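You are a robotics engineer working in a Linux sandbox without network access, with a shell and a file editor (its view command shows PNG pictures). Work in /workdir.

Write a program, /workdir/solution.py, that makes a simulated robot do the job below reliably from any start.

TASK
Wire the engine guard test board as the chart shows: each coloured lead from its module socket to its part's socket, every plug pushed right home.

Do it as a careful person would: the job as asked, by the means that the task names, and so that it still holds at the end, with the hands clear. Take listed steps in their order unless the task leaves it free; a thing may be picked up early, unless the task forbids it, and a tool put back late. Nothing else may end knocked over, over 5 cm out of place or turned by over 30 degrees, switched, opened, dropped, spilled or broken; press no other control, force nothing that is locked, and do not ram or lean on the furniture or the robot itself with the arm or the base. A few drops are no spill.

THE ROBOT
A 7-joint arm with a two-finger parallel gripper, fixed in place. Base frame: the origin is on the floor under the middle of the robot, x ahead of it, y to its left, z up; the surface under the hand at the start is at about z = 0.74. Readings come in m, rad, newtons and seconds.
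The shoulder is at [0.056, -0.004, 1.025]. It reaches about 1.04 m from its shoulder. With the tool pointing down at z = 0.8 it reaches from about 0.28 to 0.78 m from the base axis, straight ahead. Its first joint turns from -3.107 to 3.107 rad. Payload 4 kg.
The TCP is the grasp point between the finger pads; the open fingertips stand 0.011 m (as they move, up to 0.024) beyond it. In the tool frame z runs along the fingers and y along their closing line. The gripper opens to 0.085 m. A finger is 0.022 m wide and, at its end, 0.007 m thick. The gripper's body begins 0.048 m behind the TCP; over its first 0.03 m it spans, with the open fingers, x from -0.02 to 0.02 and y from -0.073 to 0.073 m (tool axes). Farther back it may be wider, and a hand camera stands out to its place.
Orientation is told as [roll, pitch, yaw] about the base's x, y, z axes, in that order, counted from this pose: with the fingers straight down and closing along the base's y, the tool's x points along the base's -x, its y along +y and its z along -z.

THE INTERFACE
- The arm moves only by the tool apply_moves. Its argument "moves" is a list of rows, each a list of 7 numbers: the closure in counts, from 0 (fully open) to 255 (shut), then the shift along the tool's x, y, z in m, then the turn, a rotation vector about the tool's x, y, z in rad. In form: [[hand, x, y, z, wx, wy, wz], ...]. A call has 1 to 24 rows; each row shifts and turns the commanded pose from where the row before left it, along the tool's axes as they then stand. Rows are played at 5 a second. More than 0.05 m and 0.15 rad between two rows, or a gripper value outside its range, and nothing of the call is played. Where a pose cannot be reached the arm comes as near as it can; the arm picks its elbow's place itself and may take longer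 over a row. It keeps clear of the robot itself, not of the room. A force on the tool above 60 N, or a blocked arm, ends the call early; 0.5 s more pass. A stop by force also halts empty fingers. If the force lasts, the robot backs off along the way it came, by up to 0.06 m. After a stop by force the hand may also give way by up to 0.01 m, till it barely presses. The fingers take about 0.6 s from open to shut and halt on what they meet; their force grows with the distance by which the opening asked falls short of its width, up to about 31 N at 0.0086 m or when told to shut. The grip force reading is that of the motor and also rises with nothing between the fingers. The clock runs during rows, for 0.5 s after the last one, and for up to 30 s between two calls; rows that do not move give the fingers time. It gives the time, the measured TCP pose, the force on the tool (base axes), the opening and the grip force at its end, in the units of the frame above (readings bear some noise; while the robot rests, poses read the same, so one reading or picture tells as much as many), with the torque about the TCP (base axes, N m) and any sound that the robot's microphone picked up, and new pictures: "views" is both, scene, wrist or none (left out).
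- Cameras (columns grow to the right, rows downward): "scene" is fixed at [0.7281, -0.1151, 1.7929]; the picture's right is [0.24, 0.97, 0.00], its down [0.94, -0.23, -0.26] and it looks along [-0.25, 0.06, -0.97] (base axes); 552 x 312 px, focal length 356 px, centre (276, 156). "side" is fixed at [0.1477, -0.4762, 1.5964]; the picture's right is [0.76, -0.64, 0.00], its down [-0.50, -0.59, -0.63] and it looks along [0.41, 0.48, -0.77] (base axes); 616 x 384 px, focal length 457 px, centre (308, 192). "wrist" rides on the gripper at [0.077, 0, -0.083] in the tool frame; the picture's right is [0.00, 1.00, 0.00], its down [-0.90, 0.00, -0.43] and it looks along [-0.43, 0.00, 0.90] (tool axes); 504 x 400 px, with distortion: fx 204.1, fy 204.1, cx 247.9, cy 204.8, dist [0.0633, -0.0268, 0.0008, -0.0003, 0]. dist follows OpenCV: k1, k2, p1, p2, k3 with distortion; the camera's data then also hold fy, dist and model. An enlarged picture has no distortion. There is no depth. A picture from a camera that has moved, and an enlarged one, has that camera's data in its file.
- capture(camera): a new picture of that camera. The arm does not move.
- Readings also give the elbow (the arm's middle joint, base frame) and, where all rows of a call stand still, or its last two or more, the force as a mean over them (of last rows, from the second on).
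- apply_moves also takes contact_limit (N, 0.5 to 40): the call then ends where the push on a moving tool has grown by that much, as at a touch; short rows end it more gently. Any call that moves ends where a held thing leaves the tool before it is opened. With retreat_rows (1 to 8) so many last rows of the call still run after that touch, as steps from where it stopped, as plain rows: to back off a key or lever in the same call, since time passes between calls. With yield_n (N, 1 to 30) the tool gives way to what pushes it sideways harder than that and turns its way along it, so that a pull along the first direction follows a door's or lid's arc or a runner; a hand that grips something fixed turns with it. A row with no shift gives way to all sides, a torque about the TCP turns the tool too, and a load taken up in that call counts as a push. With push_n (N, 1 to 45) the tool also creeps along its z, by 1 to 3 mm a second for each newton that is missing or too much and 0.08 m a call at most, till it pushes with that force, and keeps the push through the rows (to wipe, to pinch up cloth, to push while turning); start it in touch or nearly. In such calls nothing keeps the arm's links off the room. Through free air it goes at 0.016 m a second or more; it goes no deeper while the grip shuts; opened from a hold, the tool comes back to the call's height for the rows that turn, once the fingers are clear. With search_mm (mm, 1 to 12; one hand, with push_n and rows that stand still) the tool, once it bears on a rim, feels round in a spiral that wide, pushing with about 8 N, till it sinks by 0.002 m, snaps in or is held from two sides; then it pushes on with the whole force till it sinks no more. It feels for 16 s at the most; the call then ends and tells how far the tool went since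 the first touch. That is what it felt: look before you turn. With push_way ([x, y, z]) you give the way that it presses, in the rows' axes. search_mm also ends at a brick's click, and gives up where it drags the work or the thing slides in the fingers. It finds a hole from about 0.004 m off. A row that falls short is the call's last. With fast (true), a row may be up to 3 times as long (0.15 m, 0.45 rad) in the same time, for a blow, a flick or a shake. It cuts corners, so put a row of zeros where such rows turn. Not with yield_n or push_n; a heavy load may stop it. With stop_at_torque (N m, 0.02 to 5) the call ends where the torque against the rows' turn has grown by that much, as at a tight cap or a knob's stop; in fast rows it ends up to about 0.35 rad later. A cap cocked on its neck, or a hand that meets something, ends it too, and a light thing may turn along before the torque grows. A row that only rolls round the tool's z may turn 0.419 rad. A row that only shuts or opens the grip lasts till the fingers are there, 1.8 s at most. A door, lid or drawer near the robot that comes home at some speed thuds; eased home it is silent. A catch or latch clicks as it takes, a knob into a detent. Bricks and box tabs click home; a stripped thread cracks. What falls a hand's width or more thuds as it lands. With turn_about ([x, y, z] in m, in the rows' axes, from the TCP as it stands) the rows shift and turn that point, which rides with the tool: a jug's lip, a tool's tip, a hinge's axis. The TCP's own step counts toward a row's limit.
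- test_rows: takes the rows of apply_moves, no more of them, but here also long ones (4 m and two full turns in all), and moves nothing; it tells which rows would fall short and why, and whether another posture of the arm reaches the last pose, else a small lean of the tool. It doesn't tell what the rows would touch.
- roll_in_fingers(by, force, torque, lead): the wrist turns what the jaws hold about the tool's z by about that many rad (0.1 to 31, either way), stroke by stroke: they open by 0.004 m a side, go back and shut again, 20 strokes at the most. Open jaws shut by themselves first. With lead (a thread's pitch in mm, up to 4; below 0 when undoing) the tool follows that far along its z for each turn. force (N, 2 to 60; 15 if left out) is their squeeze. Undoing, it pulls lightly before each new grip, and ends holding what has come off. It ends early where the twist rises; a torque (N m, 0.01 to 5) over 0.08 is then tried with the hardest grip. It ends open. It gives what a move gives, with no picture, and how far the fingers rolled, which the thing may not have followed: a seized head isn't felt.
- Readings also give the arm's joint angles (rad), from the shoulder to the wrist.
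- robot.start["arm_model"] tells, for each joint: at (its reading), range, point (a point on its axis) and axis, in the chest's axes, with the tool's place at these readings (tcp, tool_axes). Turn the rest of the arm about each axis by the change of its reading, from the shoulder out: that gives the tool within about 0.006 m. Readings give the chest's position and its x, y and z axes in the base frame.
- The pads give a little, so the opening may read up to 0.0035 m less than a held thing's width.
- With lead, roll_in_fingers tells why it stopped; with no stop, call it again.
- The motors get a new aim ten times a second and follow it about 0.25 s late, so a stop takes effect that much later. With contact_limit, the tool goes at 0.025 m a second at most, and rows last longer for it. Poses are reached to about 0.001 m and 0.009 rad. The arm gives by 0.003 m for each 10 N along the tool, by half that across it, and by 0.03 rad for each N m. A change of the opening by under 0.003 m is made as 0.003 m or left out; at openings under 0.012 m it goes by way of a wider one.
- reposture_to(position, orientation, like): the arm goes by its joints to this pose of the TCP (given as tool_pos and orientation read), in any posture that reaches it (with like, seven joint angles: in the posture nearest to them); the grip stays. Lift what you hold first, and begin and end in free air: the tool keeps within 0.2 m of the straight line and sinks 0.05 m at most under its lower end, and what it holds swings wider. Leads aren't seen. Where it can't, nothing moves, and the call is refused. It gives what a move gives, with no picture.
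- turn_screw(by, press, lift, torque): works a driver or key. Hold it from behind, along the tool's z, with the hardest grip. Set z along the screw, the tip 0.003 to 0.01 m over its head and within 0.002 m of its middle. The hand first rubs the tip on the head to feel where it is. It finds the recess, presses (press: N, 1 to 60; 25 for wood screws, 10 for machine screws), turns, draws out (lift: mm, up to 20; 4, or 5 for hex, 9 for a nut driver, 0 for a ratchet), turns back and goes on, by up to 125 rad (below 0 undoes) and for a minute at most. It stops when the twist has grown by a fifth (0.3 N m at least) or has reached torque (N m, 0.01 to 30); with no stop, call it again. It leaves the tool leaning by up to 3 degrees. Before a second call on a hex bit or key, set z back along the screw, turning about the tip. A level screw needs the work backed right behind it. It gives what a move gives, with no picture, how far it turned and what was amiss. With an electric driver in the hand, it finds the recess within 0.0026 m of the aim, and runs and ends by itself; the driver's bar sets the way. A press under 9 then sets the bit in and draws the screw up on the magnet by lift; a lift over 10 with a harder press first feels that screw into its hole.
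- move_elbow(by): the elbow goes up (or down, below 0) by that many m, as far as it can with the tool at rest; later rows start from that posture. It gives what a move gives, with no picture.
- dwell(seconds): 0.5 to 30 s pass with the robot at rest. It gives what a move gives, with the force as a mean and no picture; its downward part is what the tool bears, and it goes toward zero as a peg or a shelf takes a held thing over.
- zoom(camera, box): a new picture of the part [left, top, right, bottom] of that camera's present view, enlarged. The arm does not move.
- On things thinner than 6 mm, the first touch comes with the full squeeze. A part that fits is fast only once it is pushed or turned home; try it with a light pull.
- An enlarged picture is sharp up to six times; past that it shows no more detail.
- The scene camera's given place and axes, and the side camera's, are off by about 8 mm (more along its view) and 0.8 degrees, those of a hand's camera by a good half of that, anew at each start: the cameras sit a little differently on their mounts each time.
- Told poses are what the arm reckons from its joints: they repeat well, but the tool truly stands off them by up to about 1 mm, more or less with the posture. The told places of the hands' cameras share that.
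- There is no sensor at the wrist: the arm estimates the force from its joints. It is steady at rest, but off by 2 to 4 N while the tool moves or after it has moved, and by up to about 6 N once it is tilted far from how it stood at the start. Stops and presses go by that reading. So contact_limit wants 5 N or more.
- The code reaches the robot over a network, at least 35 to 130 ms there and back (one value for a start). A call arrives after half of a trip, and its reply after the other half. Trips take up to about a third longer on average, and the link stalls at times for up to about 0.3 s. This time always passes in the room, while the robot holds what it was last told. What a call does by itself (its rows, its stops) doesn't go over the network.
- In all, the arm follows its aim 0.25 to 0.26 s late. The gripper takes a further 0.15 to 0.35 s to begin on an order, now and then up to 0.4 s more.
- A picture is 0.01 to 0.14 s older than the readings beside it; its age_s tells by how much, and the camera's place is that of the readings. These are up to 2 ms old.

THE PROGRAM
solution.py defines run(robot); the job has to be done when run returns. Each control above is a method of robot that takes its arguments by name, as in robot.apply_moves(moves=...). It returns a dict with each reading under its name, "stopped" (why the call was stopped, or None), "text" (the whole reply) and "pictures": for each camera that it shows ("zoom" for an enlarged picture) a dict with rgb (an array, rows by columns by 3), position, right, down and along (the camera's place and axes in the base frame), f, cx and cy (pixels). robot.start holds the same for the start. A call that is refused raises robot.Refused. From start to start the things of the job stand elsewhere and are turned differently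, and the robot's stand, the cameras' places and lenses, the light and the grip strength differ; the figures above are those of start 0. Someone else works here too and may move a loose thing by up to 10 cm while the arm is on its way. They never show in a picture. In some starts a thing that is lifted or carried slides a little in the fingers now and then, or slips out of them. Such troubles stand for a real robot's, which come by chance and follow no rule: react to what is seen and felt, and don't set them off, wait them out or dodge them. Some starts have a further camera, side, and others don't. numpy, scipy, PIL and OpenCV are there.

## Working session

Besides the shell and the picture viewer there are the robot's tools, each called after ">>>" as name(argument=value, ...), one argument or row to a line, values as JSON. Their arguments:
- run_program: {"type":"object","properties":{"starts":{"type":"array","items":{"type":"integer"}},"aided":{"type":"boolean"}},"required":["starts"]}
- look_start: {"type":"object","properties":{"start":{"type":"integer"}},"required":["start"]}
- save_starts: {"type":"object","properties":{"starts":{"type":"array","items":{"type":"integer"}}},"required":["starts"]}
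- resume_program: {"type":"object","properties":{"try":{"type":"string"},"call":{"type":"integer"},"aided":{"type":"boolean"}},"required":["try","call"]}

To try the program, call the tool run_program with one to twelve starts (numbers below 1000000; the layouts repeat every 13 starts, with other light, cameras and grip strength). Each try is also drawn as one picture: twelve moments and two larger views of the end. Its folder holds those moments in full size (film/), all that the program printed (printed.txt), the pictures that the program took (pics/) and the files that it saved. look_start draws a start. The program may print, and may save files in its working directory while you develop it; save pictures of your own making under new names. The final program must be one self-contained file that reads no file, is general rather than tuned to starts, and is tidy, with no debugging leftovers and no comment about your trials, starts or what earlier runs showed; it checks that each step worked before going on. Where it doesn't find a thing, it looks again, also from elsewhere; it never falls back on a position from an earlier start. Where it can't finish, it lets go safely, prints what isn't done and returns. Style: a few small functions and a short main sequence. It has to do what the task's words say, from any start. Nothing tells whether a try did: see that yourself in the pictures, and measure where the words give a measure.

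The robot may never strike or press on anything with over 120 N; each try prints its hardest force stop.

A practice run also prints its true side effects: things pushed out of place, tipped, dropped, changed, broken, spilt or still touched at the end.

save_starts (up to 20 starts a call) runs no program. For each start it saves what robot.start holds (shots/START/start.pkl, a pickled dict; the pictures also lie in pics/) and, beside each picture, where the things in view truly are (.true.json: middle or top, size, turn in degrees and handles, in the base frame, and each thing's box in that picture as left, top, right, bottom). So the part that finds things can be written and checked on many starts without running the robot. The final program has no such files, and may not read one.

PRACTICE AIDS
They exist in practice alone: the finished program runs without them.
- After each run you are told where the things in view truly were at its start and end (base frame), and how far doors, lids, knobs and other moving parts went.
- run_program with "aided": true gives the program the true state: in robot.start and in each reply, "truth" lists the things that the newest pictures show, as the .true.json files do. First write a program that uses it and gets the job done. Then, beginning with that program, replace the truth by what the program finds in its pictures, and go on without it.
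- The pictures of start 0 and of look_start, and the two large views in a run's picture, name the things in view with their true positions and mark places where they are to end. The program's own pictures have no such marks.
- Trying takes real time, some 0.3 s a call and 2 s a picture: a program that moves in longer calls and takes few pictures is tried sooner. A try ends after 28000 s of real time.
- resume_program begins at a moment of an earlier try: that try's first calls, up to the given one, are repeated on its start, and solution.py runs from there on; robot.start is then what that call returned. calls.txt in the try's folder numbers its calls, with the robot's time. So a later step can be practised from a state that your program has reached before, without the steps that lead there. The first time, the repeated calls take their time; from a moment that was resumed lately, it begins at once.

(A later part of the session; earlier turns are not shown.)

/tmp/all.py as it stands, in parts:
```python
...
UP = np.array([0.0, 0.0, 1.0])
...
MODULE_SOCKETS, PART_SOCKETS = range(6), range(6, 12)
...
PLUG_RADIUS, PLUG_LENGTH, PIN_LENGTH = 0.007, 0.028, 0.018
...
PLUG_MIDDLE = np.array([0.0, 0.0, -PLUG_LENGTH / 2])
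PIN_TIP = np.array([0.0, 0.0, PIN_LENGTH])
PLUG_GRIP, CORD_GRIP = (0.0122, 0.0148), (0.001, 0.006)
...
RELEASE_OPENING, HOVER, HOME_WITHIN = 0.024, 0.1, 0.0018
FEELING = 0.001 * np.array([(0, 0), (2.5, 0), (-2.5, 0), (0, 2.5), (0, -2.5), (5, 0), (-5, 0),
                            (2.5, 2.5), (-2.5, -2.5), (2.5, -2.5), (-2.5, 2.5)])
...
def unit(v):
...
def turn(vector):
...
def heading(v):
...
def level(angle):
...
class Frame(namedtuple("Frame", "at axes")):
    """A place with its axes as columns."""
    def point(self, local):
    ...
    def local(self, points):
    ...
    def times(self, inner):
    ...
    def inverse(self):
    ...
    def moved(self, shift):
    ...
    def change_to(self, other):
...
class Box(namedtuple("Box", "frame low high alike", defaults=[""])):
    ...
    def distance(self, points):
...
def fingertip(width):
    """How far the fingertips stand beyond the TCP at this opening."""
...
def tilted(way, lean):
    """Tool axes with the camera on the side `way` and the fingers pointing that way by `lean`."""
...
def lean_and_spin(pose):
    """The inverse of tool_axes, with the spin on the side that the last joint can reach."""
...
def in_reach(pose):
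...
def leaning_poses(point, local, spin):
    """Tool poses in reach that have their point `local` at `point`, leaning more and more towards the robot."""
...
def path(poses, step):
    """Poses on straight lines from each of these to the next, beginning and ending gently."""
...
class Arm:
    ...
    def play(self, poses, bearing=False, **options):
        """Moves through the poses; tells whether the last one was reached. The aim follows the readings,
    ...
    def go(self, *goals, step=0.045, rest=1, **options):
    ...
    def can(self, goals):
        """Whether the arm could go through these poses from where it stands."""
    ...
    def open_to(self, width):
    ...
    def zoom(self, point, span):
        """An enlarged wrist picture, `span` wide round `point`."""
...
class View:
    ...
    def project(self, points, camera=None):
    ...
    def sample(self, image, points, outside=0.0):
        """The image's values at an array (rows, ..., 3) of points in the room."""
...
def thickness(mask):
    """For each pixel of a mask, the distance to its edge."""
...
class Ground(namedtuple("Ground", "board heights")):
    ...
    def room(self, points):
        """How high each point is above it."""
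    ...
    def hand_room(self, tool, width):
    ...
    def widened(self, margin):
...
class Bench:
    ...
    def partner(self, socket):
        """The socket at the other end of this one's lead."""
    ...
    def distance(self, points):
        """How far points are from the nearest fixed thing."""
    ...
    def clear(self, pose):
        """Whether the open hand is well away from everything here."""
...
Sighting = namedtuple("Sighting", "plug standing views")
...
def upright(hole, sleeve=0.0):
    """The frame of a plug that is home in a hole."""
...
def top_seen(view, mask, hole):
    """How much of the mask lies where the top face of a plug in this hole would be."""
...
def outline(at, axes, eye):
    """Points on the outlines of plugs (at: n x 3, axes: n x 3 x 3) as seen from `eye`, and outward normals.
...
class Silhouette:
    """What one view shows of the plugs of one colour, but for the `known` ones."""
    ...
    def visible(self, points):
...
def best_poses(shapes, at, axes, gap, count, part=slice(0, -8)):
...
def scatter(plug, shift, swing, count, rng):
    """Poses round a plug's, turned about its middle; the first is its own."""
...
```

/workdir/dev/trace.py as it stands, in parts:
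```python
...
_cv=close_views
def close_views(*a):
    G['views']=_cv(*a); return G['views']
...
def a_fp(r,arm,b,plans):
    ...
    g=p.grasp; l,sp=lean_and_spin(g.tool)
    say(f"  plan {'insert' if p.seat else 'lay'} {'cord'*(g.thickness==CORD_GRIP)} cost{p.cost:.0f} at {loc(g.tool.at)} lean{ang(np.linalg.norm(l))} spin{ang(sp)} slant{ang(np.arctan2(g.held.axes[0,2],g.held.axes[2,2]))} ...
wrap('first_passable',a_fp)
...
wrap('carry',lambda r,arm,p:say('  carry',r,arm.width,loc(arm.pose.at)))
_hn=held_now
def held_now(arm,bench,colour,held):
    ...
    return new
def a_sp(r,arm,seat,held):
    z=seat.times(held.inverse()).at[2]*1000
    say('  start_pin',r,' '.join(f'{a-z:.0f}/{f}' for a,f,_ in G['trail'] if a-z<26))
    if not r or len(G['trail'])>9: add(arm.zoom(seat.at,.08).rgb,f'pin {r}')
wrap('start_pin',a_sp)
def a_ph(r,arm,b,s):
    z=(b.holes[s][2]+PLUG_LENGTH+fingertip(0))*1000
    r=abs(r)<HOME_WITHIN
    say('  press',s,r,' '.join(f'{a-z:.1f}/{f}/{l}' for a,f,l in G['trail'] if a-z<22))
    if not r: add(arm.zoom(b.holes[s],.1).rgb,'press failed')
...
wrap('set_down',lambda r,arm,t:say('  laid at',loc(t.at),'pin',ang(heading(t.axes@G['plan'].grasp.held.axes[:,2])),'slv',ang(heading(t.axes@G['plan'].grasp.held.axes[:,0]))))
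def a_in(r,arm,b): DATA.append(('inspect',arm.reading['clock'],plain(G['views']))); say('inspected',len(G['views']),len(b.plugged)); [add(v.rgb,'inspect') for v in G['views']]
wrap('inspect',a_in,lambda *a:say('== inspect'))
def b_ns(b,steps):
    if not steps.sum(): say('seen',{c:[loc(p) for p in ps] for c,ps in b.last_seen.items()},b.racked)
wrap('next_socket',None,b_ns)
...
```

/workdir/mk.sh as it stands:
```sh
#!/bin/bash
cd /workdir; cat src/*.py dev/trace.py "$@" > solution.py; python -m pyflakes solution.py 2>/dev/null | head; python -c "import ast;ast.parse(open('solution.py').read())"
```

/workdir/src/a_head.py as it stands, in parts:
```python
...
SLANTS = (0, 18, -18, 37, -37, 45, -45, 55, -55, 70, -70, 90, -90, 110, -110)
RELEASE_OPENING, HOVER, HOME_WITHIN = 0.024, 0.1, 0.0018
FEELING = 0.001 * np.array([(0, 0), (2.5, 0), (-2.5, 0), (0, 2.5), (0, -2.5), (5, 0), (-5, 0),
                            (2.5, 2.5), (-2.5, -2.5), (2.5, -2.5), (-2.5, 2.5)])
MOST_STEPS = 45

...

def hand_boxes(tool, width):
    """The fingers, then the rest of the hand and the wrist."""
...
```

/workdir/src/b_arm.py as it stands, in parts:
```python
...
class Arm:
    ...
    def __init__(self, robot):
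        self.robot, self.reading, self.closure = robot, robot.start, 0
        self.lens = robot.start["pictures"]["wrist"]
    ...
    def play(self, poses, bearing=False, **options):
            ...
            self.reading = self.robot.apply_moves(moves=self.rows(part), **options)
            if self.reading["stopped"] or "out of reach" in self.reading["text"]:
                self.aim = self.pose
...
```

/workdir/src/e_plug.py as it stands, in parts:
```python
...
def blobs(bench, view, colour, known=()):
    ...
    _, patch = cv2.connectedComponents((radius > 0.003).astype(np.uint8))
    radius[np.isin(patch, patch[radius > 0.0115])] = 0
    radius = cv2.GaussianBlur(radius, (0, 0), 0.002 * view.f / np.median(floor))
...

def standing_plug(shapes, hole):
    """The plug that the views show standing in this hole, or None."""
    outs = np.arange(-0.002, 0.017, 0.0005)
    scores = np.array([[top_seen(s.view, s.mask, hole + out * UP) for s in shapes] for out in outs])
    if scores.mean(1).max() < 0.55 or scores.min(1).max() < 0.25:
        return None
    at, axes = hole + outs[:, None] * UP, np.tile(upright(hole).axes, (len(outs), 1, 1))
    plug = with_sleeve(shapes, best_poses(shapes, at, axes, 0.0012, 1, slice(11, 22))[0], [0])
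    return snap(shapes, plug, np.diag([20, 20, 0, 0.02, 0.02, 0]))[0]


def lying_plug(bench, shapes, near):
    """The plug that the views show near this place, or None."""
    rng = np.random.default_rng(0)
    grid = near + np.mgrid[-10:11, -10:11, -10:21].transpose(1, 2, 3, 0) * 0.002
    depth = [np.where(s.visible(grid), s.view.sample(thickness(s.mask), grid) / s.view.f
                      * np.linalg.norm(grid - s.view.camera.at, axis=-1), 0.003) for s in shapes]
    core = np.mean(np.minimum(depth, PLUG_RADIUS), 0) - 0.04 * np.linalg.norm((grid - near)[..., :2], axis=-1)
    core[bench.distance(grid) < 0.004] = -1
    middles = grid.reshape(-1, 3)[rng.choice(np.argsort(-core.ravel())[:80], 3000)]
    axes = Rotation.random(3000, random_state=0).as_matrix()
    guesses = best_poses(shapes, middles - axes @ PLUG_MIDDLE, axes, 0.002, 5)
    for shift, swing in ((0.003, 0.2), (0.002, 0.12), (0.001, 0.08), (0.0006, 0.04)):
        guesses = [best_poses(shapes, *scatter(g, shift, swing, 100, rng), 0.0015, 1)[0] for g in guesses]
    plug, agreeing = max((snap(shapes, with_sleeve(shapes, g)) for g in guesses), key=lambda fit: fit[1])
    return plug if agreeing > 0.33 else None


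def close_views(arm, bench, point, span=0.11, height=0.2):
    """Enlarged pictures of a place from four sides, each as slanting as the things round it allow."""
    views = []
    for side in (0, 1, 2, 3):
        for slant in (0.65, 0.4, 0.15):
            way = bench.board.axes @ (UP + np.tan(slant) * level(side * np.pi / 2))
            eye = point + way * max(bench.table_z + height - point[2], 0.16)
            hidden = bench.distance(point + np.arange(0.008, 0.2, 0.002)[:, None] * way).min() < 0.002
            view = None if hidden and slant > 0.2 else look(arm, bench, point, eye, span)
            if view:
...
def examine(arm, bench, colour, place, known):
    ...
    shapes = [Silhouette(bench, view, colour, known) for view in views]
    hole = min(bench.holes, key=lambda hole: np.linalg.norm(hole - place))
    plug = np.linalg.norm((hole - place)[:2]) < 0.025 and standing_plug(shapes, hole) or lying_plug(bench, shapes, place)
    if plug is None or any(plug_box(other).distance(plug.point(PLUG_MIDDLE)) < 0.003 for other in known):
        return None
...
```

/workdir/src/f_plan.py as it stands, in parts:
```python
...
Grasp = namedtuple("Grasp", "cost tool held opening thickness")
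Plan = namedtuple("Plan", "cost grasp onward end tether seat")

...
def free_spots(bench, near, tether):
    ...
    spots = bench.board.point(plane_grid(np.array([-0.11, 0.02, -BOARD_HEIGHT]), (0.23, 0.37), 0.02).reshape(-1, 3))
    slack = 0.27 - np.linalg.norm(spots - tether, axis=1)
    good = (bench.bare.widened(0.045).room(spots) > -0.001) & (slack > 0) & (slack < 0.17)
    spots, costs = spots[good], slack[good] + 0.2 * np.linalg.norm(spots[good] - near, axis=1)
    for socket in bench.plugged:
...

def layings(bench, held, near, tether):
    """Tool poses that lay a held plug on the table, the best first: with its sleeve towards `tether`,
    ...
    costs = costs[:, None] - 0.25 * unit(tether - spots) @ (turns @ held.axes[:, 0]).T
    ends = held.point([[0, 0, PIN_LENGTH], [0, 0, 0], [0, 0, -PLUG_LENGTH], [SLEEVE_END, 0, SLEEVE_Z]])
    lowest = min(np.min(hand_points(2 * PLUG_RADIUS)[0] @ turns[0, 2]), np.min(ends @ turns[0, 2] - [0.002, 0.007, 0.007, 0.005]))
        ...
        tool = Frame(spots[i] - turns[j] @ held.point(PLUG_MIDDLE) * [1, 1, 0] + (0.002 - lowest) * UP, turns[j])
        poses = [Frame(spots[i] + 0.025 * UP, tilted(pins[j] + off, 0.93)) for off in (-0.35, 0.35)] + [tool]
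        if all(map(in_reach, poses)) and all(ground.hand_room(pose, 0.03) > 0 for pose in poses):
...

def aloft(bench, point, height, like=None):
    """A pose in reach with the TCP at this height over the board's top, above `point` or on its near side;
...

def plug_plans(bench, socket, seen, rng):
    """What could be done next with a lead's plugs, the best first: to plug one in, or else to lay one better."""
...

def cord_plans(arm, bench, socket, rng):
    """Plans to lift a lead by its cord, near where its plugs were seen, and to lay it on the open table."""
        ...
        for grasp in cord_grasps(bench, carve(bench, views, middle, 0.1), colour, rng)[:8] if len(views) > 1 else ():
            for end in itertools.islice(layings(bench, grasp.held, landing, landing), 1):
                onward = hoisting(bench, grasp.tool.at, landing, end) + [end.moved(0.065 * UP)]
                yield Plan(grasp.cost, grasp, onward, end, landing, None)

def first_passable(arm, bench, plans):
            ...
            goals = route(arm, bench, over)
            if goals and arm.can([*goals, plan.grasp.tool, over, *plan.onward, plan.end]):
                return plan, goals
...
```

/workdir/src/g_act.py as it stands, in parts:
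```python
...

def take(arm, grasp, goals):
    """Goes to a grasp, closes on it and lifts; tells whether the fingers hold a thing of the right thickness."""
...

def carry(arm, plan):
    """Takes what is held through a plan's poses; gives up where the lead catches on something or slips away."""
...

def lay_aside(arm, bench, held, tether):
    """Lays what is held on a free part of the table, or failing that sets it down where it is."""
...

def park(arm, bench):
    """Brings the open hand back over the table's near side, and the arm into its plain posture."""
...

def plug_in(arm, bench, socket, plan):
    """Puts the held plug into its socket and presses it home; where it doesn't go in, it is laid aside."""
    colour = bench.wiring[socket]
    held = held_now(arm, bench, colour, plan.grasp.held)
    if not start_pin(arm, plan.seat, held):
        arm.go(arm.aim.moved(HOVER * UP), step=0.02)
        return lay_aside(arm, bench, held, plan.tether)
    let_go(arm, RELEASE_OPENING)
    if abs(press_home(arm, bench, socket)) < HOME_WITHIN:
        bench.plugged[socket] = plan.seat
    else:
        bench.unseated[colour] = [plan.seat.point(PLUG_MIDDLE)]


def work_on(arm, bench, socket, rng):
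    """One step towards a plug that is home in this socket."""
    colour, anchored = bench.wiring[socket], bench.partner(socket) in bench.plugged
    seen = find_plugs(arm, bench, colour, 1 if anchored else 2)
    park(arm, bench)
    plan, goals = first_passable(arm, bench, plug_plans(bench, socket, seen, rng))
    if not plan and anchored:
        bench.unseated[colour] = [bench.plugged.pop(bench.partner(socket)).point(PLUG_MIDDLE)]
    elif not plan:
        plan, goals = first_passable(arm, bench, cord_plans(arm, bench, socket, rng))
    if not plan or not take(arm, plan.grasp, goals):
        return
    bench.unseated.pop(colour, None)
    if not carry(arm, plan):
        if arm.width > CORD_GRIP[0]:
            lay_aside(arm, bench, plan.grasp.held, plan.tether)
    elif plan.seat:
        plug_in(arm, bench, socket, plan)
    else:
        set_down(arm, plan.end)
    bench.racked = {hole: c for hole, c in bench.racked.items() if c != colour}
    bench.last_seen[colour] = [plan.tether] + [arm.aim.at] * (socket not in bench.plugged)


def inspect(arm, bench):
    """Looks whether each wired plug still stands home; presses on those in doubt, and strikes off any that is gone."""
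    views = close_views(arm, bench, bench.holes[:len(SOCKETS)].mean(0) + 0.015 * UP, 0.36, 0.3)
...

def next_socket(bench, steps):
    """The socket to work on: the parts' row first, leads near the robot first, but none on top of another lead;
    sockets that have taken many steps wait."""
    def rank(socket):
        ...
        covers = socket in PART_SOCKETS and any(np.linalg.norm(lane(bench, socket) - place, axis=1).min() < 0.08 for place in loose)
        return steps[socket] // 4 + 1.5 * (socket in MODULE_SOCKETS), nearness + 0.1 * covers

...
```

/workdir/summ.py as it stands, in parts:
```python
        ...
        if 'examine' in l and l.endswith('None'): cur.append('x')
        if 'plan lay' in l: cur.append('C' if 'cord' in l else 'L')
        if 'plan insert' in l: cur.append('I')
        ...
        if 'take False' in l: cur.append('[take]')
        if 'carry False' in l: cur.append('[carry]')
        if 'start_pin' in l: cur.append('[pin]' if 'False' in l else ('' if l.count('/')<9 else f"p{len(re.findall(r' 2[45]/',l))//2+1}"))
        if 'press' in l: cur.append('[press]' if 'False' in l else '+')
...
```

```bash
cd /workdir && cp -r src /tmp/src016 && python - <<'EOF'
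import re
def sub(f,a,b):
    s=open(f).read(); assert s.count(a)==1,(f,a[:50],s.count(a)); open(f,'w').write(s.replace(a,b))
def between(f,a,b,new):
    s=open(f).read(); i=s.index(a); j=s.index(b,i); open(f,'w').write(s[:i]+new+s[j:])
A,B,E,F,G=['src/'+n+'.py' for n in 'a_head b_arm e_plug f_plan g_act'.split()]
sub(A,'RELEASE_OPENING, HOVER, HOME_WITHIN = 0.024, 0.1, 0.0018','RELEASE_OPENING, CAGE_OPENING, HOVER = 0.024, 0.018, 0.1')
sub(A,'(2.5, -2.5), (-2.5, 2.5)])','(2.5, -2.5), (-2.5, 2.5), (7.5, 0), (-7.5, 0)])')
sub(B,'''self.robot, self.reading, self.closure = robot, robot.start, 0''','''self.robot, self.reading, self.closure, self.heard = robot, robot.start, 0, set()''')
sub(B,'''            if self.reading["stopped"] or "out of''','''            self.heard |= {sound for sound in ("snap", "pop") if sound in self.reading["text"]}
            if self.reading["stopped"] or "out of''')
# plugs
sub(E,'radius[np.isin(patch, patch[radius > 0.0115])] = 0','radius[np.isin(patch, patch[radius > 0.016])] = 0')
between(E,'def standing_plug','def close_views','''def standing_plug(shapes, hole):
    """The plug that the views show standing in this hole, or None; and how sure that is."""
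    outs = np.arange(-0.002, 0.017, 0.0005)
    scores = np.array([[top_seen(s.view, s.mask, hole + out * UP) for s in shapes] for out in outs])
    at, axes = hole + outs[:, None] * UP, np.tile(upright(hole).axes, (len(outs), 1, 1))
    plug = with_sleeve(shapes, best_poses(shapes, at, axes, 0.0012, 1, slice(11, 22))[0], [0])
    plug, agreeing = snap(shapes, plug, np.diag([20, 20, 0, 0.02, 0.02, 0]))
    return (plug, agreeing + 0.27) if scores.mean(1).max() > 0.55 and scores.min(1).max() > 0.25 and agreeing > 0.13 else (None, 0)


def lying_plug(bench, shapes, near):
    """The plug that the views show near this place, or None; and how sure that is."""
    rng = np.random.default_rng(0)
    grid = near + np.mgrid[-10:11, -10:11, -10:21].transpose(1, 2, 3, 0) * 0.002
    depth = [np.where(s.visible(grid), s.view.sample(thickness(s.mask), grid) / s.view.f
                      * np.linalg.norm(grid - s.view.camera.at, axis=-1), 0.003) for s in shapes]
    core = np.mean(np.minimum(depth, PLUG_RADIUS), 0) - 0.04 * np.linalg.norm((grid - near)[..., :2], axis=-1)
    core[bench.distance(grid) < 0.004] = -1
    middles = grid.reshape(-1, 3)[rng.choice(np.argsort(-core.ravel())[:80], 3000)]
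    axes = Rotation.random(3000, random_state=0).as_matrix()
    guesses = best_poses(shapes, middles - axes @ PLUG_MIDDLE, axes, 0.002, 5)
    for shift, swing in ((0.003, 0.2), (0.002, 0.12), (0.001, 0.08), (0.0006, 0.04)):
        guesses = [best_poses(shapes, *scatter(g, shift, swing, 100, rng), 0.0015, 1)[0] for g in guesses]
    plug, agreeing = max((snap(shapes, with_sleeve(shapes, g)) for g in guesses), key=lambda fit: fit[1])
    return (plug, agreeing) if agreeing > 0.33 else (None, 0)


def slid_by(shape, plug):
    """How far along its pin a plug on the table lies from where it was put."""
    along, aside, yaw = np.mgrid[-0.016:0.016:0.0005, -0.003:0.0031:0.001, -0.24:0.25:0.08].reshape(3, -1, 1)
    middles = plug.point(PLUG_MIDDLE) + along * plug.axes[:, 2] + aside * np.cross(UP, plug.axes[:, 2])
    axes = turn(yaw * UP) @ plug.axes
    found = best_poses([shape], middles - axes @ PLUG_MIDDLE, axes, 0.0008, 1)[0]
    return (found.point(PLUG_MIDDLE) - plug.point(PLUG_MIDDLE)) @ plug.axes[:, 2]


''')
sub(E,'''    hole = min(bench.holes, key=lambda hole: np.linalg.norm(hole - place))
    plug = np.linalg.norm((hole - place)[:2]) < 0.025 and standing_plug(shapes, hole) or lying_plug(bench, shapes, place)
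''','''    fits = [standing_plug(shapes, hole) for hole in bench.holes if np.linalg.norm((hole - place)[:2]) < 0.025]
    plug, _ = max(fits + [lying_plug(bench, shapes, place)], key=lambda fit: fit[1])
''')
# plans
sub(F,'"cost grasp onward end tether seat")','"cost grasp onward end tether seat again", defaults=[None, None])')
sub(F,'''    slack = 0.27 - np.linalg.norm(spots - tether, axis=1)
    good = (bench.bare.widened(0.045).room(spots) > -0.001) & (slack > 0) & (slack < 0.17)
    spots, costs = spots[good], slack[good] + 0.2 * np.linalg.norm(spots[good] - near, axis=1)''','''    slack = 0.255 - np.linalg.norm(spots - tether, axis=1)
    good = (bench.bare.widened(0.045).room(spots) > -0.001) & (slack > 0) & (slack < 0.16)
    spots, costs = spots[good], 0.7 * slack[good] + 0.5 * np.linalg.norm(spots[good] - near, axis=1)''')
between(F,'def layings','    ends = held.point','''def layings(bench, grasp, tether):
    """Tool poses that lay a grasped plug on the table, the best first: turned so that it can be taken again for
    plugging in, but little, and with its sleeve towards `tether`, so that the cord lets it lie."""
    held, ground = grasp.held, bench.ground()
    slant = np.arctan2(held.axes[0, 2], held.axes[2, 2])
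    side = 1 if slant > -0.1 else -1
    spots, costs = free_spots(bench, grasp.tool.at, tether)
    pins = np.arange(0, 2 * np.pi, np.pi / 18)
    turns = np.array([tilted(pin + (side < 0) * np.pi, np.clip(side * np.pi / 2 - slant, -0.65, 0.85)) for pin in pins])
    costs = costs[:, None] - 0.1 * unit(tether - spots) @ (turns @ held.axes[:, 0]).T
    costs -= 0.15 * turns @ held.axes[:, 2] @ grasp.tool.axes @ held.axes[:, 2]
''')
sub(F,'for off in (-0.35, 0.35)]','for off in (-0.2, 0.2)]')
sub(F,'def aloft(','''def regrasp(bench, plug):
    """The slanting grasp, fit for plugging in, on a plug that is laid flat on the table."""
    plug = plug.moved((bench.table_z + PLUG_RADIUS - plug.at[2]) * UP)
    axes = tilted(heading(plug.axes[:, 2]), 0.9)
    tool = Frame(plug.point([0.0, 0.0, -0.019]) - (PLUG_RADIUS - 0.001) * UP - axes @ FINGER_HEEL, axes)
    return Grasp(0.0, tool, tool.inverse().times(plug), CAGE_OPENING, PLUG_GRIP)


def swing(bench, start, goal):
    """Poses that swing the hand over with its fingertips just above the table, going forward late to miss the sleeve."""
    heel, poses = start.point(FINGER_HEEL), []
    for share in np.linspace(0.1, 1, 10):
        axes = start.axes @ turn(share * start.change_to(goal)[3:])
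        pose = Frame(heel + share ** 2 * (goal.point(FINGER_HEEL) - heel) - axes @ FINGER_HEEL, axes)
        poses.append(pose.moved((0.001 - bench.bare.hand_room(pose, CAGE_OPENING)) * UP))
    return poses


def aloft(''')
sub(A,'''def hand_boxes(''','''FINGER_HEEL = np.array([-0.011, 0.0, fingertip(2 * PLUG_RADIUS)])


def hand_boxes(''')
between(F,'def plug_plans','def cord_plans','''def pin_towards_camera(grasp):
    return grasp.held.axes[0, 2] > 0.75


def plug_plans(bench, socket, seen, rng):
    """What could be done next with a lead's plugs, the best first: to plug one in, or else to lay one better."""
    standing, ground, options = [s for s in seen if s.standing], bench.ground(), []
    anchored = bench.partner(socket) in bench.plugged
    tether = bench.holes[bench.partner(socket)] if anchored else stage(bench, socket)
    for sighting in standing or seen:
        mate = next((s for s in seen if s is not sighting), sighting).plug.at
        found = grasps(bench, sighting, rng)
        lays = [(grasp.cost + LAY_COST - 8 * pin_towards_camera(grasp), grasp, mate, None) for grasp in found]
        options += sorted(lays, key=lambda option: option[0])[:6]
        for grasp in found[:40] * (len(standing) < 2):
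            options += [(grasp.cost + cost, grasp, mate, seat)
                        for cost, seat in itertools.islice(seats(bench, socket, grasp.held, ground), 2)]
    for cost, grasp, mate, seat in sorted(options, key=lambda option: option[0]):
        tether = mate if len(standing) == 2 else tether
        for end in [seat.times(grasp.held.inverse())] if seat else itertools.islice(layings(bench, grasp, tether), 3):
            lift = [end.moved(HOVER * UP)] if anchored or len(standing) == 2 else hoisting(bench, mate, tether, end)
            again = regrasp(bench, end.times(grasp.held)) if not seat and pin_towards_camera(grasp) else None
            yield Plan(cost, grasp, lift + [end.moved(0.065 * UP)], end, tether, seat, again)


def seat_plans(bench, socket, grasp, tether):
    """Plans to plug in a plug that was taken again, the best first."""
    for cost, seat in sorted(seats(bench, socket, grasp.held, bench.ground()), key=lambda option: option[0]):
        end = seat.times(grasp.held.inverse())
        yield Plan(cost, grasp, [end.moved(HOVER * UP), end.moved(0.065 * UP)], end, tether, seat)


''')
sub(A,'MOST_STEPS = 45','MOST_STEPS, LAY_COST = 45, 34')
sub(F,'layings(bench, grasp.held, landing, landing), 1)','layings(bench, grasp, landing), 1)')
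sub(F,'onward, end, landing, None)','onward, end, landing)')
sub(F,'''            if goals and arm.can([*goals, plan.grasp.tool, over, *plan.onward, plan.end]):''','''            ends = [plan.end, plan.again.tool] if plan.again else [plan.end]
            if goals and arm.can([*goals, plan.grasp.tool, over, *plan.onward, *ends]):''')
# acts
between(G,'def take(','def carry','''def close_and_lift(arm, grasp):
    """Tells whether the fingers then hold a thing of the right thickness."""
    arm.open_to(0.0)
    if not holds(arm, grasp):
        arm.open_to(RELEASE_OPENING)
    arm.go(grasp.tool.moved(0.03 * UP), step=0.006, rest=0, bearing=True)
    arm.go(grasp.tool.moved(HOVER * UP), step=0.02)
    return holds(arm, grasp)


def take(arm, grasp, goals):
    """Goes to a grasp and, unless the fingers land on something, takes it; tells whether it is held."""
    arm.go(*goals)
    arm.open_to(grasp.opening)
    arm.go(grasp.tool.moved(0.02 * UP), step=0.02, rest=2)
    free = arm.force
    arm.go(grasp.tool, step=0.005, rest=2, bearing=True)
    if (arm.force - free)[2] < 12:
        return close_and_lift(arm, grasp)
    let_go(arm, grasp.opening)
    return False


def take_again(arm, bench, colour, plan):
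    """Sets the held plug down and takes it at a slant, while the barely opened fingers keep the cord from turning it.
    Gives the new grasp or None."""
    tool, plug = plan.again.tool, plan.again.tool.times(plan.again.held)
    arm.go(plan.end, step=0.015, rest=2, bearing=True)
    arm.open_to(CAGE_OPENING)
    arm.play(swing(bench, arm.aim, tool) + [tool] * 2)
    shape = Silhouette(bench, arm.zoom(plug.point(PLUG_MIDDLE), 0.08), colour)
    grasp = plan.again._replace(tool=tool.moved(slid_by(shape, plug) * plug.axes[:, 2]))
    arm.go(grasp.tool, step=0.004, rest=2, bearing=True)
    return grasp if close_and_lift(arm, grasp) else None


''')
between(G,'def lay_aside','def park','''def lay_aside(arm, bench, plan):
    """Lays what is held on a free part of the table near where it came from, or failing that sets it down where it is."""
    for tool in itertools.islice(layings(bench, plan.grasp, plan.tether), 15):
        over = tool.moved(HOVER * UP)
        if all(bench.bare.hand_room(pose, 0.03) > 0.02 for pose in path([arm.aim, over], 0.04)) and arm.can([over, tool]):
            if arm.go(over, step=0.025, contact_limit=15):
                return set_down(arm, tool)
            break
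    set_down(arm, arm.aim.moved((0.025 - bench.ground().hand_room(arm.aim, 0.03)) * UP))


def pushes(arm, home, start, most, count):
    """Pushes down towards `home` in short steps with up to about `most` N, giving way to sideways forces,
    which would jam the pin. Yields the height left and the force after each."""
    free, shift = arm.force, start * UP
    for step in range(count):
        arm.go(home.moved(shift + 0.0007 * level(2.4 * step) * (step > 4)), step=0.004, rest=2, bearing=True)
        gap, push = arm.pose.at - home.at, arm.force - free
        yield gap[2], push[2]
        shift += (0.00015 * push - 0.6 * gap) * [1, 1, 0] * (push[2] > 4) - 0.0025 * UP * (push[2] < most)


def start_pin(arm, seat, held):
    """Puts the held plug's pin into its socket as far as it goes lightly, feeling round for the hole if need be."""
    sideways = unit(np.cross(UP, seat.times(held.inverse()).axes[:, 1]))
    for x, y in FEELING:
        home, touch = seat.moved(x * sideways + y * np.cross(UP, sideways)).times(held.inverse()), 0.0
        arm.go(home.moved(0.025 * UP), step=0.015, rest=2)
        for out, force in pushes(arm, home, 0.0135, 14, 10):
            touch = max(touch, out * (force > 4))
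            if out < 0.002 or (out < 0.0075 and force > 7) or (out > 0.0155 and force > 9):
                break
        if out < 0.0085 or out < touch - 0.004:
            arm.go(arm.pose, step=0.004, bearing=True)
            return True
        arm.go(home.moved(0.025 * UP), step=0.01, rest=0, bearing=True)
    return False


def press_home(arm, bench, socket):
    """Presses firmly on the plug in a socket with the shut fingers; tells whether it is home. One that has
    clicked in may feel a little high, as a cord can lie on it."""
    top, tips = bench.holes[socket] + PLUG_LENGTH * UP, fingertip(0.0) * UP
    home = next(itertools.chain(leaning_poses(top, tips, lean_and_spin(arm.aim)[1]), leaning_poses(top, tips, 0.0)))
    arm.go(home.moved(0.07 * UP))
    arm.open_to(0.0)
    arm.go(home.moved(0.02 * UP), step=0.02, rest=2)
    for gap, force in pushes(arm, home, -0.004, 47, 18):
        low = gap < (0.003 if "snap" in arm.heard or socket in bench.plugged else 0.001)
        if gap < -0.002 or arm.reading["stopped"] or (force > 22 and (low or gap > 0.012)):
            break
    arm.go(home.moved(HOVER * UP), step=0.02)
    return low and gap > -0.002


''')
between(G,'def plug_in','def next_socket','''def plug_in(arm, bench, socket, plan):
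    """Puts the held plug into its socket and presses it home; where it doesn't go in, it is laid aside."""
    arm.heard.clear()
    if not start_pin(arm, plan.seat, plan.grasp.held):
        arm.go(arm.aim.moved(HOVER * UP), step=0.02)
        return lay_aside(arm, bench, plan)
    let_go(arm, RELEASE_OPENING)
    if press_home(arm, bench, socket):
        bench.plugged[socket] = plan.seat
    else:
        bench.unseated[bench.wiring[socket]] = [plan.seat.point(PLUG_MIDDLE)]


def deliver(arm, bench, socket, plan):
    """Carries out a plan from the moment that its grasp is held."""
    if not carry(arm, plan):
        if arm.width > CORD_GRIP[0]:
            lay_aside(arm, bench, plan)
    elif plan.seat:
        plug_in(arm, bench, socket, plan)
    elif not plan.again:
        set_down(arm, plan.end)
    elif grasp := take_again(arm, bench, bench.wiring[socket], plan):
        onward, _ = first_passable(arm, bench, seat_plans(bench, socket, grasp, plan.tether))
        deliver(arm, bench, socket, onward or Plan(0.0, grasp, [], grasp.tool, plan.tether))


def work_on(arm, bench, socket, rng):
    """One step towards a plug that is home in this socket."""
    colour, anchored = bench.wiring[socket], bench.partner(socket) in bench.plugged
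    seen = find_plugs(arm, bench, colour, 1 if anchored else 2)
    park(arm, bench)
    plan, goals = first_passable(arm, bench, plug_plans(bench, socket, seen, rng))
    if not plan and anchored:
        bench.unseated[colour] = [bench.plugged.pop(bench.partner(socket)).point(PLUG_MIDDLE)]
    elif not plan:
        plan, goals = first_passable(arm, bench, cord_plans(arm, bench, socket, rng))
    if plan and take(arm, plan.grasp, goals):
        bench.unseated.pop(colour, None)
        deliver(arm, bench, socket, plan)
        bench.racked = {hole: c for hole, c in bench.racked.items() if c != colour}
        bench.last_seen[colour] = [plan.tether] + [arm.aim.at] * (socket not in bench.plugged)


def check_all(arm, bench):
    """Presses on each wired plug once more and strikes off any that is no longer home."""
    for _ in range(2):
        arm.heard.clear()
        for socket in sorted(bench.plugged):
            if not press_home(arm, bench, socket):
                bench.unseated[bench.wiring[socket]] = [bench.plugged.pop(socket).point(PLUG_MIDDLE)]
        if "pop" not in arm.heard:
            break


''')
sub(G,'''    """The socket to work on: the parts' row first, leads near the robot first, but none on top of another lead;
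    sockets that have taken many steps wait."""''','''    """The socket to work on: the parts' row first, leads near the robot first, but none on top of another lead;
    one that is begun goes on, till it has taken many steps."""''')
sub(G,'nearness + 0.1 * covers','steps[socket] % 4 == 0, nearness + 0.1 * covers')
sub(G,'            inspect(arm, bench)','            check_all(arm, bench)')
# tracing
T='dev/trace.py'
between(T,'_hn=held_now','def a_sp','''def b_sp(arm,seat,held):
    v=arm.zoom(arm.pose.times(held).point([0,0,-.005]),.075); im=v.rgb.copy(); P=arm.pose.times(held)
    for q in v.project(np.r_[outline(P.at[None],P.axes[None],v.camera.at)[0][0],P.point([PIN_TIP])]): cv2.circle(im,(int(q[0]),int(q[1])),2,(0,255,0),-1)
    add(im,'held')
def a_sl(r,shape,plug):
    v=shape.view; im=v.rgb.copy(); P=plug.moved(r*plug.axes[:,2]); say(f'  slid {r*1000:.1f} w',G['arm'].width,'F',G['arm'].force,np.round(G['arm'].reading['joint angles'],1))
    for q in v.project(np.r_[outline(P.at[None],P.axes[None],v.camera.at)[0][0],P.point([PIN_TIP])]): cv2.circle(im,(int(q[0]),int(q[1])),2,(0,255,0),-1)
    add(im,f'slid {r*1000:.1f}'); DATA.append(('slid',G['arm'].reading['clock'],plain(v),plain(plug)))
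wrap('slid_by',a_sl)
wrap('take_again',lambda r,arm,b,c,p:say('  again',bool(r),arm.width,desc(p.again.tool.times(p.again.held))))
''')
sub(T,"wrap('start_pin',a_sp)","wrap('start_pin',a_sp,b_sp)")
sub(T,"f'{a-z:.0f}/{f}' for a,f,_ in","f'{a-z:.0f}/{f}/{l}' for a,f,l in")
sub(T,"len(G['trail'])>9","len(G['trail'])>14")
sub(T,"    r=abs(r)<HOME_WITHIN\n","")
between(T,'def a_in','def b_ns','''def a_in(r,arm,b):
    say('checked',len(b.plugged)); park(arm,b); [add(v.rgb,'end') for v in _cv(arm,b,b.holes[:12].mean(0)+.015*UP,.36,.3)]
wrap('check_all',a_in,lambda *a:say('== inspect'))
''')
sub(T,"""{'cord'*(g.thickness==CORD_GRIP)} cost""","""{'cord'*(g.thickness==CORD_GRIP)}{'again'*bool(p.again)} cost""")
s=open('summ.py').read()
s=s.replace("cur.append('C' if 'cord' in l else 'L')","cur.append('C' if 'cord' in l else 'A' if 'again' in l else 'L')").replace("l.count('/')<9","len(re.findall(r' 2[45]/',l))<2").replace("        if 'carry False'","        if 'again False' in l: cur.append('[again]')\n        if 'carry False'")
open('summ.py','w').write(s)
EOF
cat > /tmp/few.py <<'EOF'
MOST_STEPS=3; LAY_COST=-30
_ns=next_socket
def next_socket(b,steps):
    loose=[i for i in PART_SOCKETS if i not in b.plugged and b.wiring[i] not in b.racked.values()]
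    done=[b.partner(i) for i in b.plugged if b.partner(i) not in b.plugged]
    return done[0] if done else min(loose,key=lambda i:(steps[i]%4==0,min([b.board.local(p)[0] for p in b.last_seen[b.wiring[i]]],default=1))) if loose else _ns(b,steps)
EOF
./mk.sh /tmp/few.py; cat > t_plan.py <<'EOF'
from rl import *
import warnings,time,dl; warnings.simplefilter('ignore')
B,D=replay(sys.argv[1]); rng=np.random.default_rng(0)
for i in PART_SOCKETS: B.plugged[i]=upright(B.holes[i])
for d in D:
    if d[0]!='examine' or d[1]<float(sys.argv[2]) or not d[6]: continue
    _,clock,c,place,views,known,plug=d; plug=Frame(*plug); views=[mkview(v) for v in views]
    B.tiles={0:(views[0],{'a':np.zeros(views[0].rgb.shape[:2],np.float32)})}
    s=B.wiring.index(c); t=time.time()
    p=next(plug_plans(B,s,[Sighting(plug,False,views)],rng),None)
    if not p: print(clock,c,'none'); continue
    g=p.grasp; out=f"{clock:.0f} {c[:3]} {desc(B,plug)} slant{ang(np.arctan2(g.held.axes[0,2],g.held.axes[2,2]))} cost{p.cost:.0f} "
    if p.seat: out+='insert'
    else:
        out+='-> '+desc(B,p.end.times(g.held))
        if p.again: out+=f" seats{len(list(seat_plans(B,s,p.again,p.tether)))} swing{[in_reach(x) for x in swing(B,p.end,p.again.tool)].count(False)}"
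    print(out,f'{time.time()-t:.1f}s')
EOF
export OMP_NUM_THREADS=1; python t_plan.py 016_start13 1220 > /tmp/o1 & python t_plan.py 016_start15 950 >/tmp/o2; wait; cat /tmp/o1 /tmp/o2 | grep -v insert
```

```text
1236 whi -319,168,-23 tilt90 pin46 slv-44/-7 slant110 cost14 -> -300,144,-21 tilt90 pin90 slv0/-7 seats5 swing4 1.0s
1307 yel -322,245,-24 tilt90 pin62 slv-27/27 slant90 cost12 -> -302,224,-21 tilt90 pin100 slv10/27 seats6 swing0 1.0s
1384 gre -310,86,-24 tilt90 pin-12 slv-102/-11 slant110 cost14 -> -167,245,-20 tilt90 pin-20 slv-110/-11 seats5 swing0 1.0s
1447 red -302,-108,-24 tilt73 pin-15 slv78/-10 slant90 cost12 -> -186,-292,-20 tilt90 pin-10 slv80/-10 seats5 swing0 1.1s
1520 bla -311,-218,-24 tilt89 pin-31 slv-122/-9 slant90 cost12 -> -291,-179,-20 tilt90 pin50 slv-40/-9 seats4 swing0 1.0s
1581 blu -155,-257,-24 tilt90 pin-63 slv26/71 slant90 cost20 -> -175,-263,-21 tilt90 pin-70 slv20/71 seats5 swing0 1.0s
1652 blu -326,-80,-24 tilt89 pin-123 slv-34/62 slant90 cost12 -> -305,-63,-21 tilt90 pin-110 slv-20/62 seats4 swing0 1.0s
1838 bla -276,-151,-24 tilt89 pin42 slv128/69 slant90 cost15 -> -269,-181,-21 tilt90 pin40 slv130/69 seats5 swing0 1.0s
2010 blu -272,-37,-24 tilt89 pin-159 slv-70/47 slant90 cost13 -> -311,-39,-21 tilt90 pin-140 slv-50/47 seats4 swing0 1.0s
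2071 blu -291,21,-24 tilt89 pin-153 slv-64/39 slant90 cost12 -> -309,-41,-21 tilt90 pin-130 slv-40/39 seats5 swing0 1.0s
2259 yel -273,225,-24 tilt90 pin-23 slv-113/30 slant90 cost16 -> -206,328,-21 tilt90 pin-10 slv-100/30 seats5 swing0 1.0s
2466 red -189,-146,-24 tilt89 pin-58 slv32/26 slant90 cost12 -> -240,-144,-21 tilt90 pin-90 slv0/26 seats6 swing0 1.0s
996 yel -317,252,-24 tilt90 pin35 slv-55/7 slant90 cost12 -> -209,339,-21 tilt90 pin40 slv-50/7 seats5 swing2 1.0s
1059 whi -282,123,-24 tilt90 pin-3 slv-93/-12 slant90 cost13 -> -186,292,-20 tilt90 pin10 slv-80/-12 seats4 swing0 1.0s
1372 gre -307,40,-24 tilt90 pin9 slv-80/-10 slant90 cost12 -> -298,64,-20 tilt90 pin80 slv-10/-10 seats4 swing0 1.0s
1435 bla -300,-227,-24 tilt90 pin-32 slv-122/15 slant90 cost11 -> -287,-205,-21 tilt90 pin20 slv-70/15 seats5 swing0 1.0s
1495 bla -313,-159,-24 tilt91 pin6 slv-83/-8 slant90 cost12 -> -289,-201,-21 tilt90 pin40 slv-50/-8 seats3 swing0 1.0s
1555 bla -272,-11,-24 tilt90 pin12 slv-78/22 slant90 cost11 -> -271,-59,-21 tilt90 pin50 slv-40/22 seats5 swing0 1.0s
1614 bla -313,-93,-24 tilt90 pin53 slv-37/45 slant90 cost12 -> -291,-179,-21 tilt90 pin50 slv-40/45 seats4 swing0 1.0s
1867 whi -152,292,-24 tilt90 pin-22 slv-112/52 slant90 cost13 -> -146,308,-21 tilt90 pin-10 slv-100/52 seats4 swing0 1.0s
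2217 bla 12,-113,8 tilt91 pin133 slv-136/40 slant90 cost15 -> -294,-192,-21 tilt90 pin-170 slv-80/40 seats5 swing0 1.1s
2313 bla 10,-109,7 tilt91 pin131 slv-138/24 slant90 cost18 -> -294,-192,-21 tilt90 pin-170 slv-80/24 seats4 swing0 1.1s
2382 bla -257,-7,-24 tilt90 pin-102 slv-13/56 slant90 cost12 -> -245,-3,-21 tilt90 pin-110 slv-20/56 seats5 swing0 1.0s
2439 bla -244,35,-24 tilt89 pin-125 slv-36/68 slant90 cost14 -> -249,-1,-21 tilt90 pin-130 slv-40/68 seats5 swing0 1.0s
```

```bash
cd /workdir && cat > ed.py <<'EOF'
def sub(f,a,b):
    s=open(f).read(); assert s.count(a)==1,(f,a[:50],s.count(a)); open(f,'w').write(s.replace(a,b))
def between(f,a,b,new):
    s=open(f).read(); i=s.index(a); j=s.index(b,i); open(f,'w').write(s[:i]+new+s[j:])
A,B,C,D,E,F,G=['src/'+n+'.py' for n in 'a_head b_arm c_view d_board e_plug f_plan g_act'.split()]; T='dev/trace.py'
EOF
python - <<'EOF'
from ed import *
sub(F,'0.7 * slack[good] + 0.5 * np.linalg','1.3 * slack[good] + 1.1 * np.linalg')
sub(F,'''        poses = [Frame(spots[i] + 0.025 * UP, tilted(pins[j] + off, 0.93)) for off in (-0.2, 0.2)] + [tool]''','''        poses = [tool] + [Frame(spots[i] + 0.025 * UP, tilted(pins[j] + off, lean)) for off, lean in ((-0.2, 0.93), (0.2, 0.93), (0, 0.5))]''')
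EOF
export OMP_NUM_THREADS=1; python t_plan.py 016_start13 1220 > /tmp/o1 & python t_plan.py 016_start15 950 >/tmp/o2; wait; cat /tmp/o1 /tmp/o2 | grep -v insert | cut -d' ' -f2,3,5,10,12,14,15; ./mk.sh /tmp/few.py
```

```text
white none
yellow none
green none
red none
black none
blue none
blue none
black none
blue none
blue none
yellow none
red none
yellow none
white none
green none
black none
black none
black none
black none
white none
black none
black none
black none
black none
```

>>> run_program(
  starts=[13,15,19,22],
  aided=true,
)

```text
start 13: the program ran to its end; ended at 393 s after 211 calls; force stops 2, the hardest at 60 N; side effects: none; picture: runs/017_start13/film.png
truly, at the start (base frame, m): green test lead middle [0.416, 0.11, 0.745]; green test plug middle [0.324, 0.171, 0.747], turned 17.0 degrees; green test plug middle [0.407, 0.061, 0.746], turned -127.0 degrees; black test lead middle [0.643, 0.21, 0.761]; black test plug middle [0.589, 0.177, 0.77], turned 90.0 degrees; black test plug middle [0.632, 0.145, 0.748], turned -84.0 degrees; blue test lead middle [0.694, 0.256, 0.752]; blue test plug middle [0.673, 0.177, 0.77], turned 90.0 degrees; blue test plug middle [0.715, 0.177, 0.77], turned 90.0 degrees; yellow test lead middle [0.526, -0.376, 0.752]; yellow test plug middle [0.505, -0.297, 0.77], turned -90.0 degrees; yellow test plug middle [0.547, -0.297, 0.77], turned -90.0 degrees; red test lead middle [0.597, -0.317, 0.765]; red test plug middle [0.589, -0.268, 0.769], turned 74.0 degrees; red test plug middle [0.631, -0.297, 0.77], turned -90.0 degrees; white test lead middle [0.714, -0.365, 0.751]
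truly, at the end (base frame, m): green test lead middle [0.41, -0.015, 0.756]; green test plug middle [0.545, -0.03, 0.775], turned 157.0 degrees; green test plug middle [0.294, 0.002, 0.746], turned -95.0 degrees; black test lead middle [0.643, 0.21, 0.761]; black test plug middle [0.589, 0.177, 0.77], turned 90.0 degrees; black test plug middle [0.632, 0.145, 0.748], turned -84.0 degrees; blue test lead middle [0.694, 0.256, 0.752]; blue test plug middle [0.673, 0.177, 0.77], turned 90.0 degrees; blue test plug middle [0.715, 0.177, 0.77], turned 90.0 degrees; yellow test lead middle [0.526, -0.376, 0.752]; yellow test plug middle [0.505, -0.297, 0.77], turned -90.0 degrees; yellow test plug middle [0.547, -0.297, 0.77], turned -90.0 degrees; red test lead middle [0.597, -0.317, 0.765]; red test plug middle [0.589, -0.268, 0.769], turned 74.0 degrees; red test plug middle [0.631, -0.297, 0.77], turned -90.0 degrees; white test lead middle [0.714, -0.365, 0.751]
Not done: the yellow lead isn't home in its module socket.
Not done: the green lead isn't home in its module socket.
Not done: the white lead isn't home in its module socket.
Not done: the red lead isn't home in its module socket.
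Not done: the blue lead isn't home in its module socket.
Not done: the black lead isn't home in its module socket.
Not done: the yellow lead isn't home in its part socket.
Not done: the white lead isn't home in its part socket.
Not done: the blue lead isn't home in its part socket.
Not done: the red lead isn't home in its part socket.
Not done: the black lead isn't home in its part socket.
plugged 1 clock 392.5

start 15: the program ran to its end; ended at 479 s after 225 calls; force stops 0; side effects: none; picture: runs/017_start15/film.png
truly, at the start (base frame, m): green test lead middle [0.537, 0.253, 0.751]; green test plug middle [0.487, 0.186, 0.746], turned -35.0 degrees; green test plug middle [0.597, 0.227, 0.77], turned 90.0 degrees; black test lead middle [0.693, 0.254, 0.758]; black test plug middle [0.639, 0.227, 0.77], turned 90.0 degrees; black test plug middle [0.67, 0.189, 0.748], turned -75.0 degrees; blue test lead middle [0.702, 0.266, 0.759]; blue test plug middle [0.709, 0.184, 0.752], turned 93.0 degrees; blue test plug middle [0.765, 0.227, 0.77], turned 90.0 degrees; yellow test lead middle [0.514, -0.285, 0.752]; yellow test plug middle [0.432, -0.301, 0.747], turned -34.0 degrees; yellow test plug middle [0.491, -0.194, 0.746], turned -106.0 degrees; red test lead middle [0.66, -0.326, 0.752]; red test plug middle [0.639, -0.247, 0.77], turned -90.0 degrees; red test plug middle [0.681, -0.247, 0.77], turned -90.0 degrees; white test lead middle [0.771, -0.306, 0.754]
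truly, at the end (base frame, m): green test lead middle [0.537, 0.253, 0.751]; green test plug middle [0.487, 0.186, 0.746], turned -35.0 degrees; green test plug middle [0.597, 0.227, 0.77], turned 90.0 degrees; black test lead middle [0.693, 0.254, 0.758]; black test plug middle [0.639, 0.227, 0.77], turned 90.0 degrees; black test plug middle [0.67, 0.189, 0.748], turned -75.0 degrees; blue test lead middle [0.702, 0.266, 0.759]; blue test plug middle [0.709, 0.184, 0.752], turned 93.0 degrees; blue test plug middle [0.765, 0.227, 0.77], turned 90.0 degrees; yellow test lead middle [0.514, -0.285, 0.752]; yellow test plug middle [0.432, -0.301, 0.747], turned -34.0 degrees; yellow test plug middle [0.491, -0.194, 0.746], turned -106.0 degrees; red test lead middle [0.66, -0.326, 0.752]; red test plug middle [0.639, -0.247, 0.77], turned -90.0 degrees; red test plug middle [0.681, -0.247, 0.77], turned -90.0 degrees; white test lead middle [0.771, -0.306, 0.754]
Not done: the yellow lead isn't home in its module socket.
Not done: the green lead isn't home in its module socket.
Not done: the white lead isn't home in its module socket.
Not done: the red lead isn't home in its module socket.
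Not done: the blue lead isn't home in its module socket.
Not done: the black lead isn't home in its module socket.
Not done: the yellow lead isn't home in its part socket.
Not done: the white lead isn't home in its part socket.
Not done: the green lead isn't home in its part socket.
Not done: the blue lead isn't home in its part socket.
Not done: the red lead isn't home in its part socket.
Not done: the black lead isn't home in its part socket.
plugged 0 clock 479.1

start 19: the program ran to its end; ended at 461 s after 228 calls; force stops 0; side effects: none; picture: runs/017_start19/film.png
truly, at the start (base frame, m): green test lead middle [0.398, -0.063, 0.748]; green test plug middle [0.331, -0.011, 0.746], turned -94.0 degrees; green test plug middle [0.404, 0.026, 0.747], turned -74.0 degrees; black test lead middle [0.61, 0.206, 0.752]; black test plug middle [0.589, 0.127, 0.77], turned 90.0 degrees; black test plug middle [0.631, 0.127, 0.77], turned 90.0 degrees; blue test lead middle [0.694, 0.206, 0.752]; blue test plug middle [0.673, 0.127, 0.77], turned 90.0 degrees; blue test plug middle [0.715, 0.127, 0.77], turned 90.0 degrees; yellow test lead middle [0.538, -0.379, 0.759]; yellow test plug middle [0.441, -0.358, 0.747], turned 17.0 degrees; yellow test plug middle [0.552, -0.307, 0.747], turned -102.0 degrees; red test lead middle [0.628, -0.372, 0.762]; red test plug middle [0.589, -0.347, 0.77], turned -90.0 degrees; red test plug middle [0.627, -0.311, 0.746], turned 81.0 degrees; white test lead middle [0.678, -0.368, 0.76]
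truly, at the end (base frame, m): green test lead middle [0.398, -0.063, 0.748]; green test plug middle [0.331, -0.011, 0.746], turned -94.0 degrees; green test plug middle [0.404, 0.026, 0.747], turned -74.0 degrees; black test lead middle [0.61, 0.206, 0.752]; black test plug middle [0.589, 0.127, 0.77], turned 90.0 degrees; black test plug middle [0.631, 0.127, 0.77], turned 90.0 degrees; blue test lead middle [0.694, 0.206, 0.752]; blue test plug middle [0.673, 0.127, 0.77], turned 90.0 degrees; blue test plug middle [0.715, 0.127, 0.77], turned 90.0 degrees; yellow test lead middle [0.538, -0.379, 0.759]; yellow test plug middle [0.441, -0.358, 0.747], turned 17.0 degrees; yellow test plug middle [0.552, -0.307, 0.747], turned -102.0 degrees; red test lead middle [0.628, -0.372, 0.762]; red test plug middle [0.589, -0.347, 0.77], turned -90.0 degrees; red test plug middle [0.627, -0.311, 0.746], turned 81.0 degrees; white test lead middle [0.678, -0.368, 0.76]
Not done: the yellow lead isn't home in its module socket.
Not done: the green lead isn't home in its module socket.
Not done: the white lead isn't home in its module socket.
Not done: the red lead isn't home in its module socket.
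Not done: the blue lead isn't home in its module socket.
Not done: the black lead isn't home in its module socket.
Not done: the yellow lead isn't home in its part socket.
Not done: the white lead isn't home in its part socket.
Not done: the green lead isn't home in its part socket.
Not done: the blue lead isn't home in its part socket.
Not done: the red lead isn't home in its part socket.
Not done: the black lead isn't home in its part socket.
plugged 0 clock 461.1

start 22: the program ran to its end; ended at 130 s after 70 calls; force stops 0; side effects: none; picture: runs/017_start22/film.png
truly, at the start (base frame, m): green test lead middle [0.477, 0.113, 0.777]; green test plug middle [0.426, 0.105, 0.746], turned -83.0 degrees; green test plug middle [0.549, 0.133, 0.746], turned 108.0 degrees; black test lead middle [0.597, 0.217, 0.761]; black test plug middle [0.608, 0.142, 0.747], turned 64.0 degrees; black test plug middle [0.631, 0.177, 0.77], turned 90.0 degrees; blue test lead middle [0.735, 0.155, 0.774]; blue test plug middle [0.67, 0.138, 0.752], turned 79.0 degrees; blue test plug middle [0.748, 0.253, 0.747], turned -85.0 degrees; yellow test lead middle [0.425, -0.216, 0.744]; yellow test plug middle [0.373, -0.233, 0.746], turned -136.0 degrees; yellow test plug middle [0.408, -0.157, 0.748], turned 75.0 degrees; red test lead middle [0.61, -0.376, 0.752]; red test plug middle [0.589, -0.297, 0.77], turned -90.0 degrees; red test plug middle [0.631, -0.297, 0.77], turned -90.0 degrees; white test lead middle [0.729, -0.324, 0.766]
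truly, at the end (base frame, m): green test lead middle [0.477, 0.113, 0.777]; green test plug middle [0.426, 0.105, 0.746], turned -83.0 degrees; green test plug middle [0.549, 0.133, 0.746], turned 108.0 degrees; black test lead middle [0.597, 0.217, 0.761]; black test plug middle [0.608, 0.142, 0.747], turned 64.0 degrees; black test plug middle [0.631, 0.177, 0.77], turned 90.0 degrees; blue test lead middle [0.735, 0.155, 0.774]; blue test plug middle [0.67, 0.138, 0.752], turned 79.0 degrees; blue test plug middle [0.748, 0.253, 0.747], turned -85.0 degrees; yellow test lead middle [0.425, -0.216, 0.744]; yellow test plug middle [0.373, -0.233, 0.746], turned -136.0 degrees; yellow test plug middle [0.408, -0.157, 0.748], turned 75.0 degrees; red test lead middle [0.61, -0.376, 0.752]; red test plug middle [0.589, -0.297, 0.77], turned -90.0 degrees; red test plug middle [0.631, -0.297, 0.77], turned -90.0 degrees; white test lead middle [0.729, -0.324, 0.766]
Not done: the board or its chart could not be made out, so nothing is wired.
```

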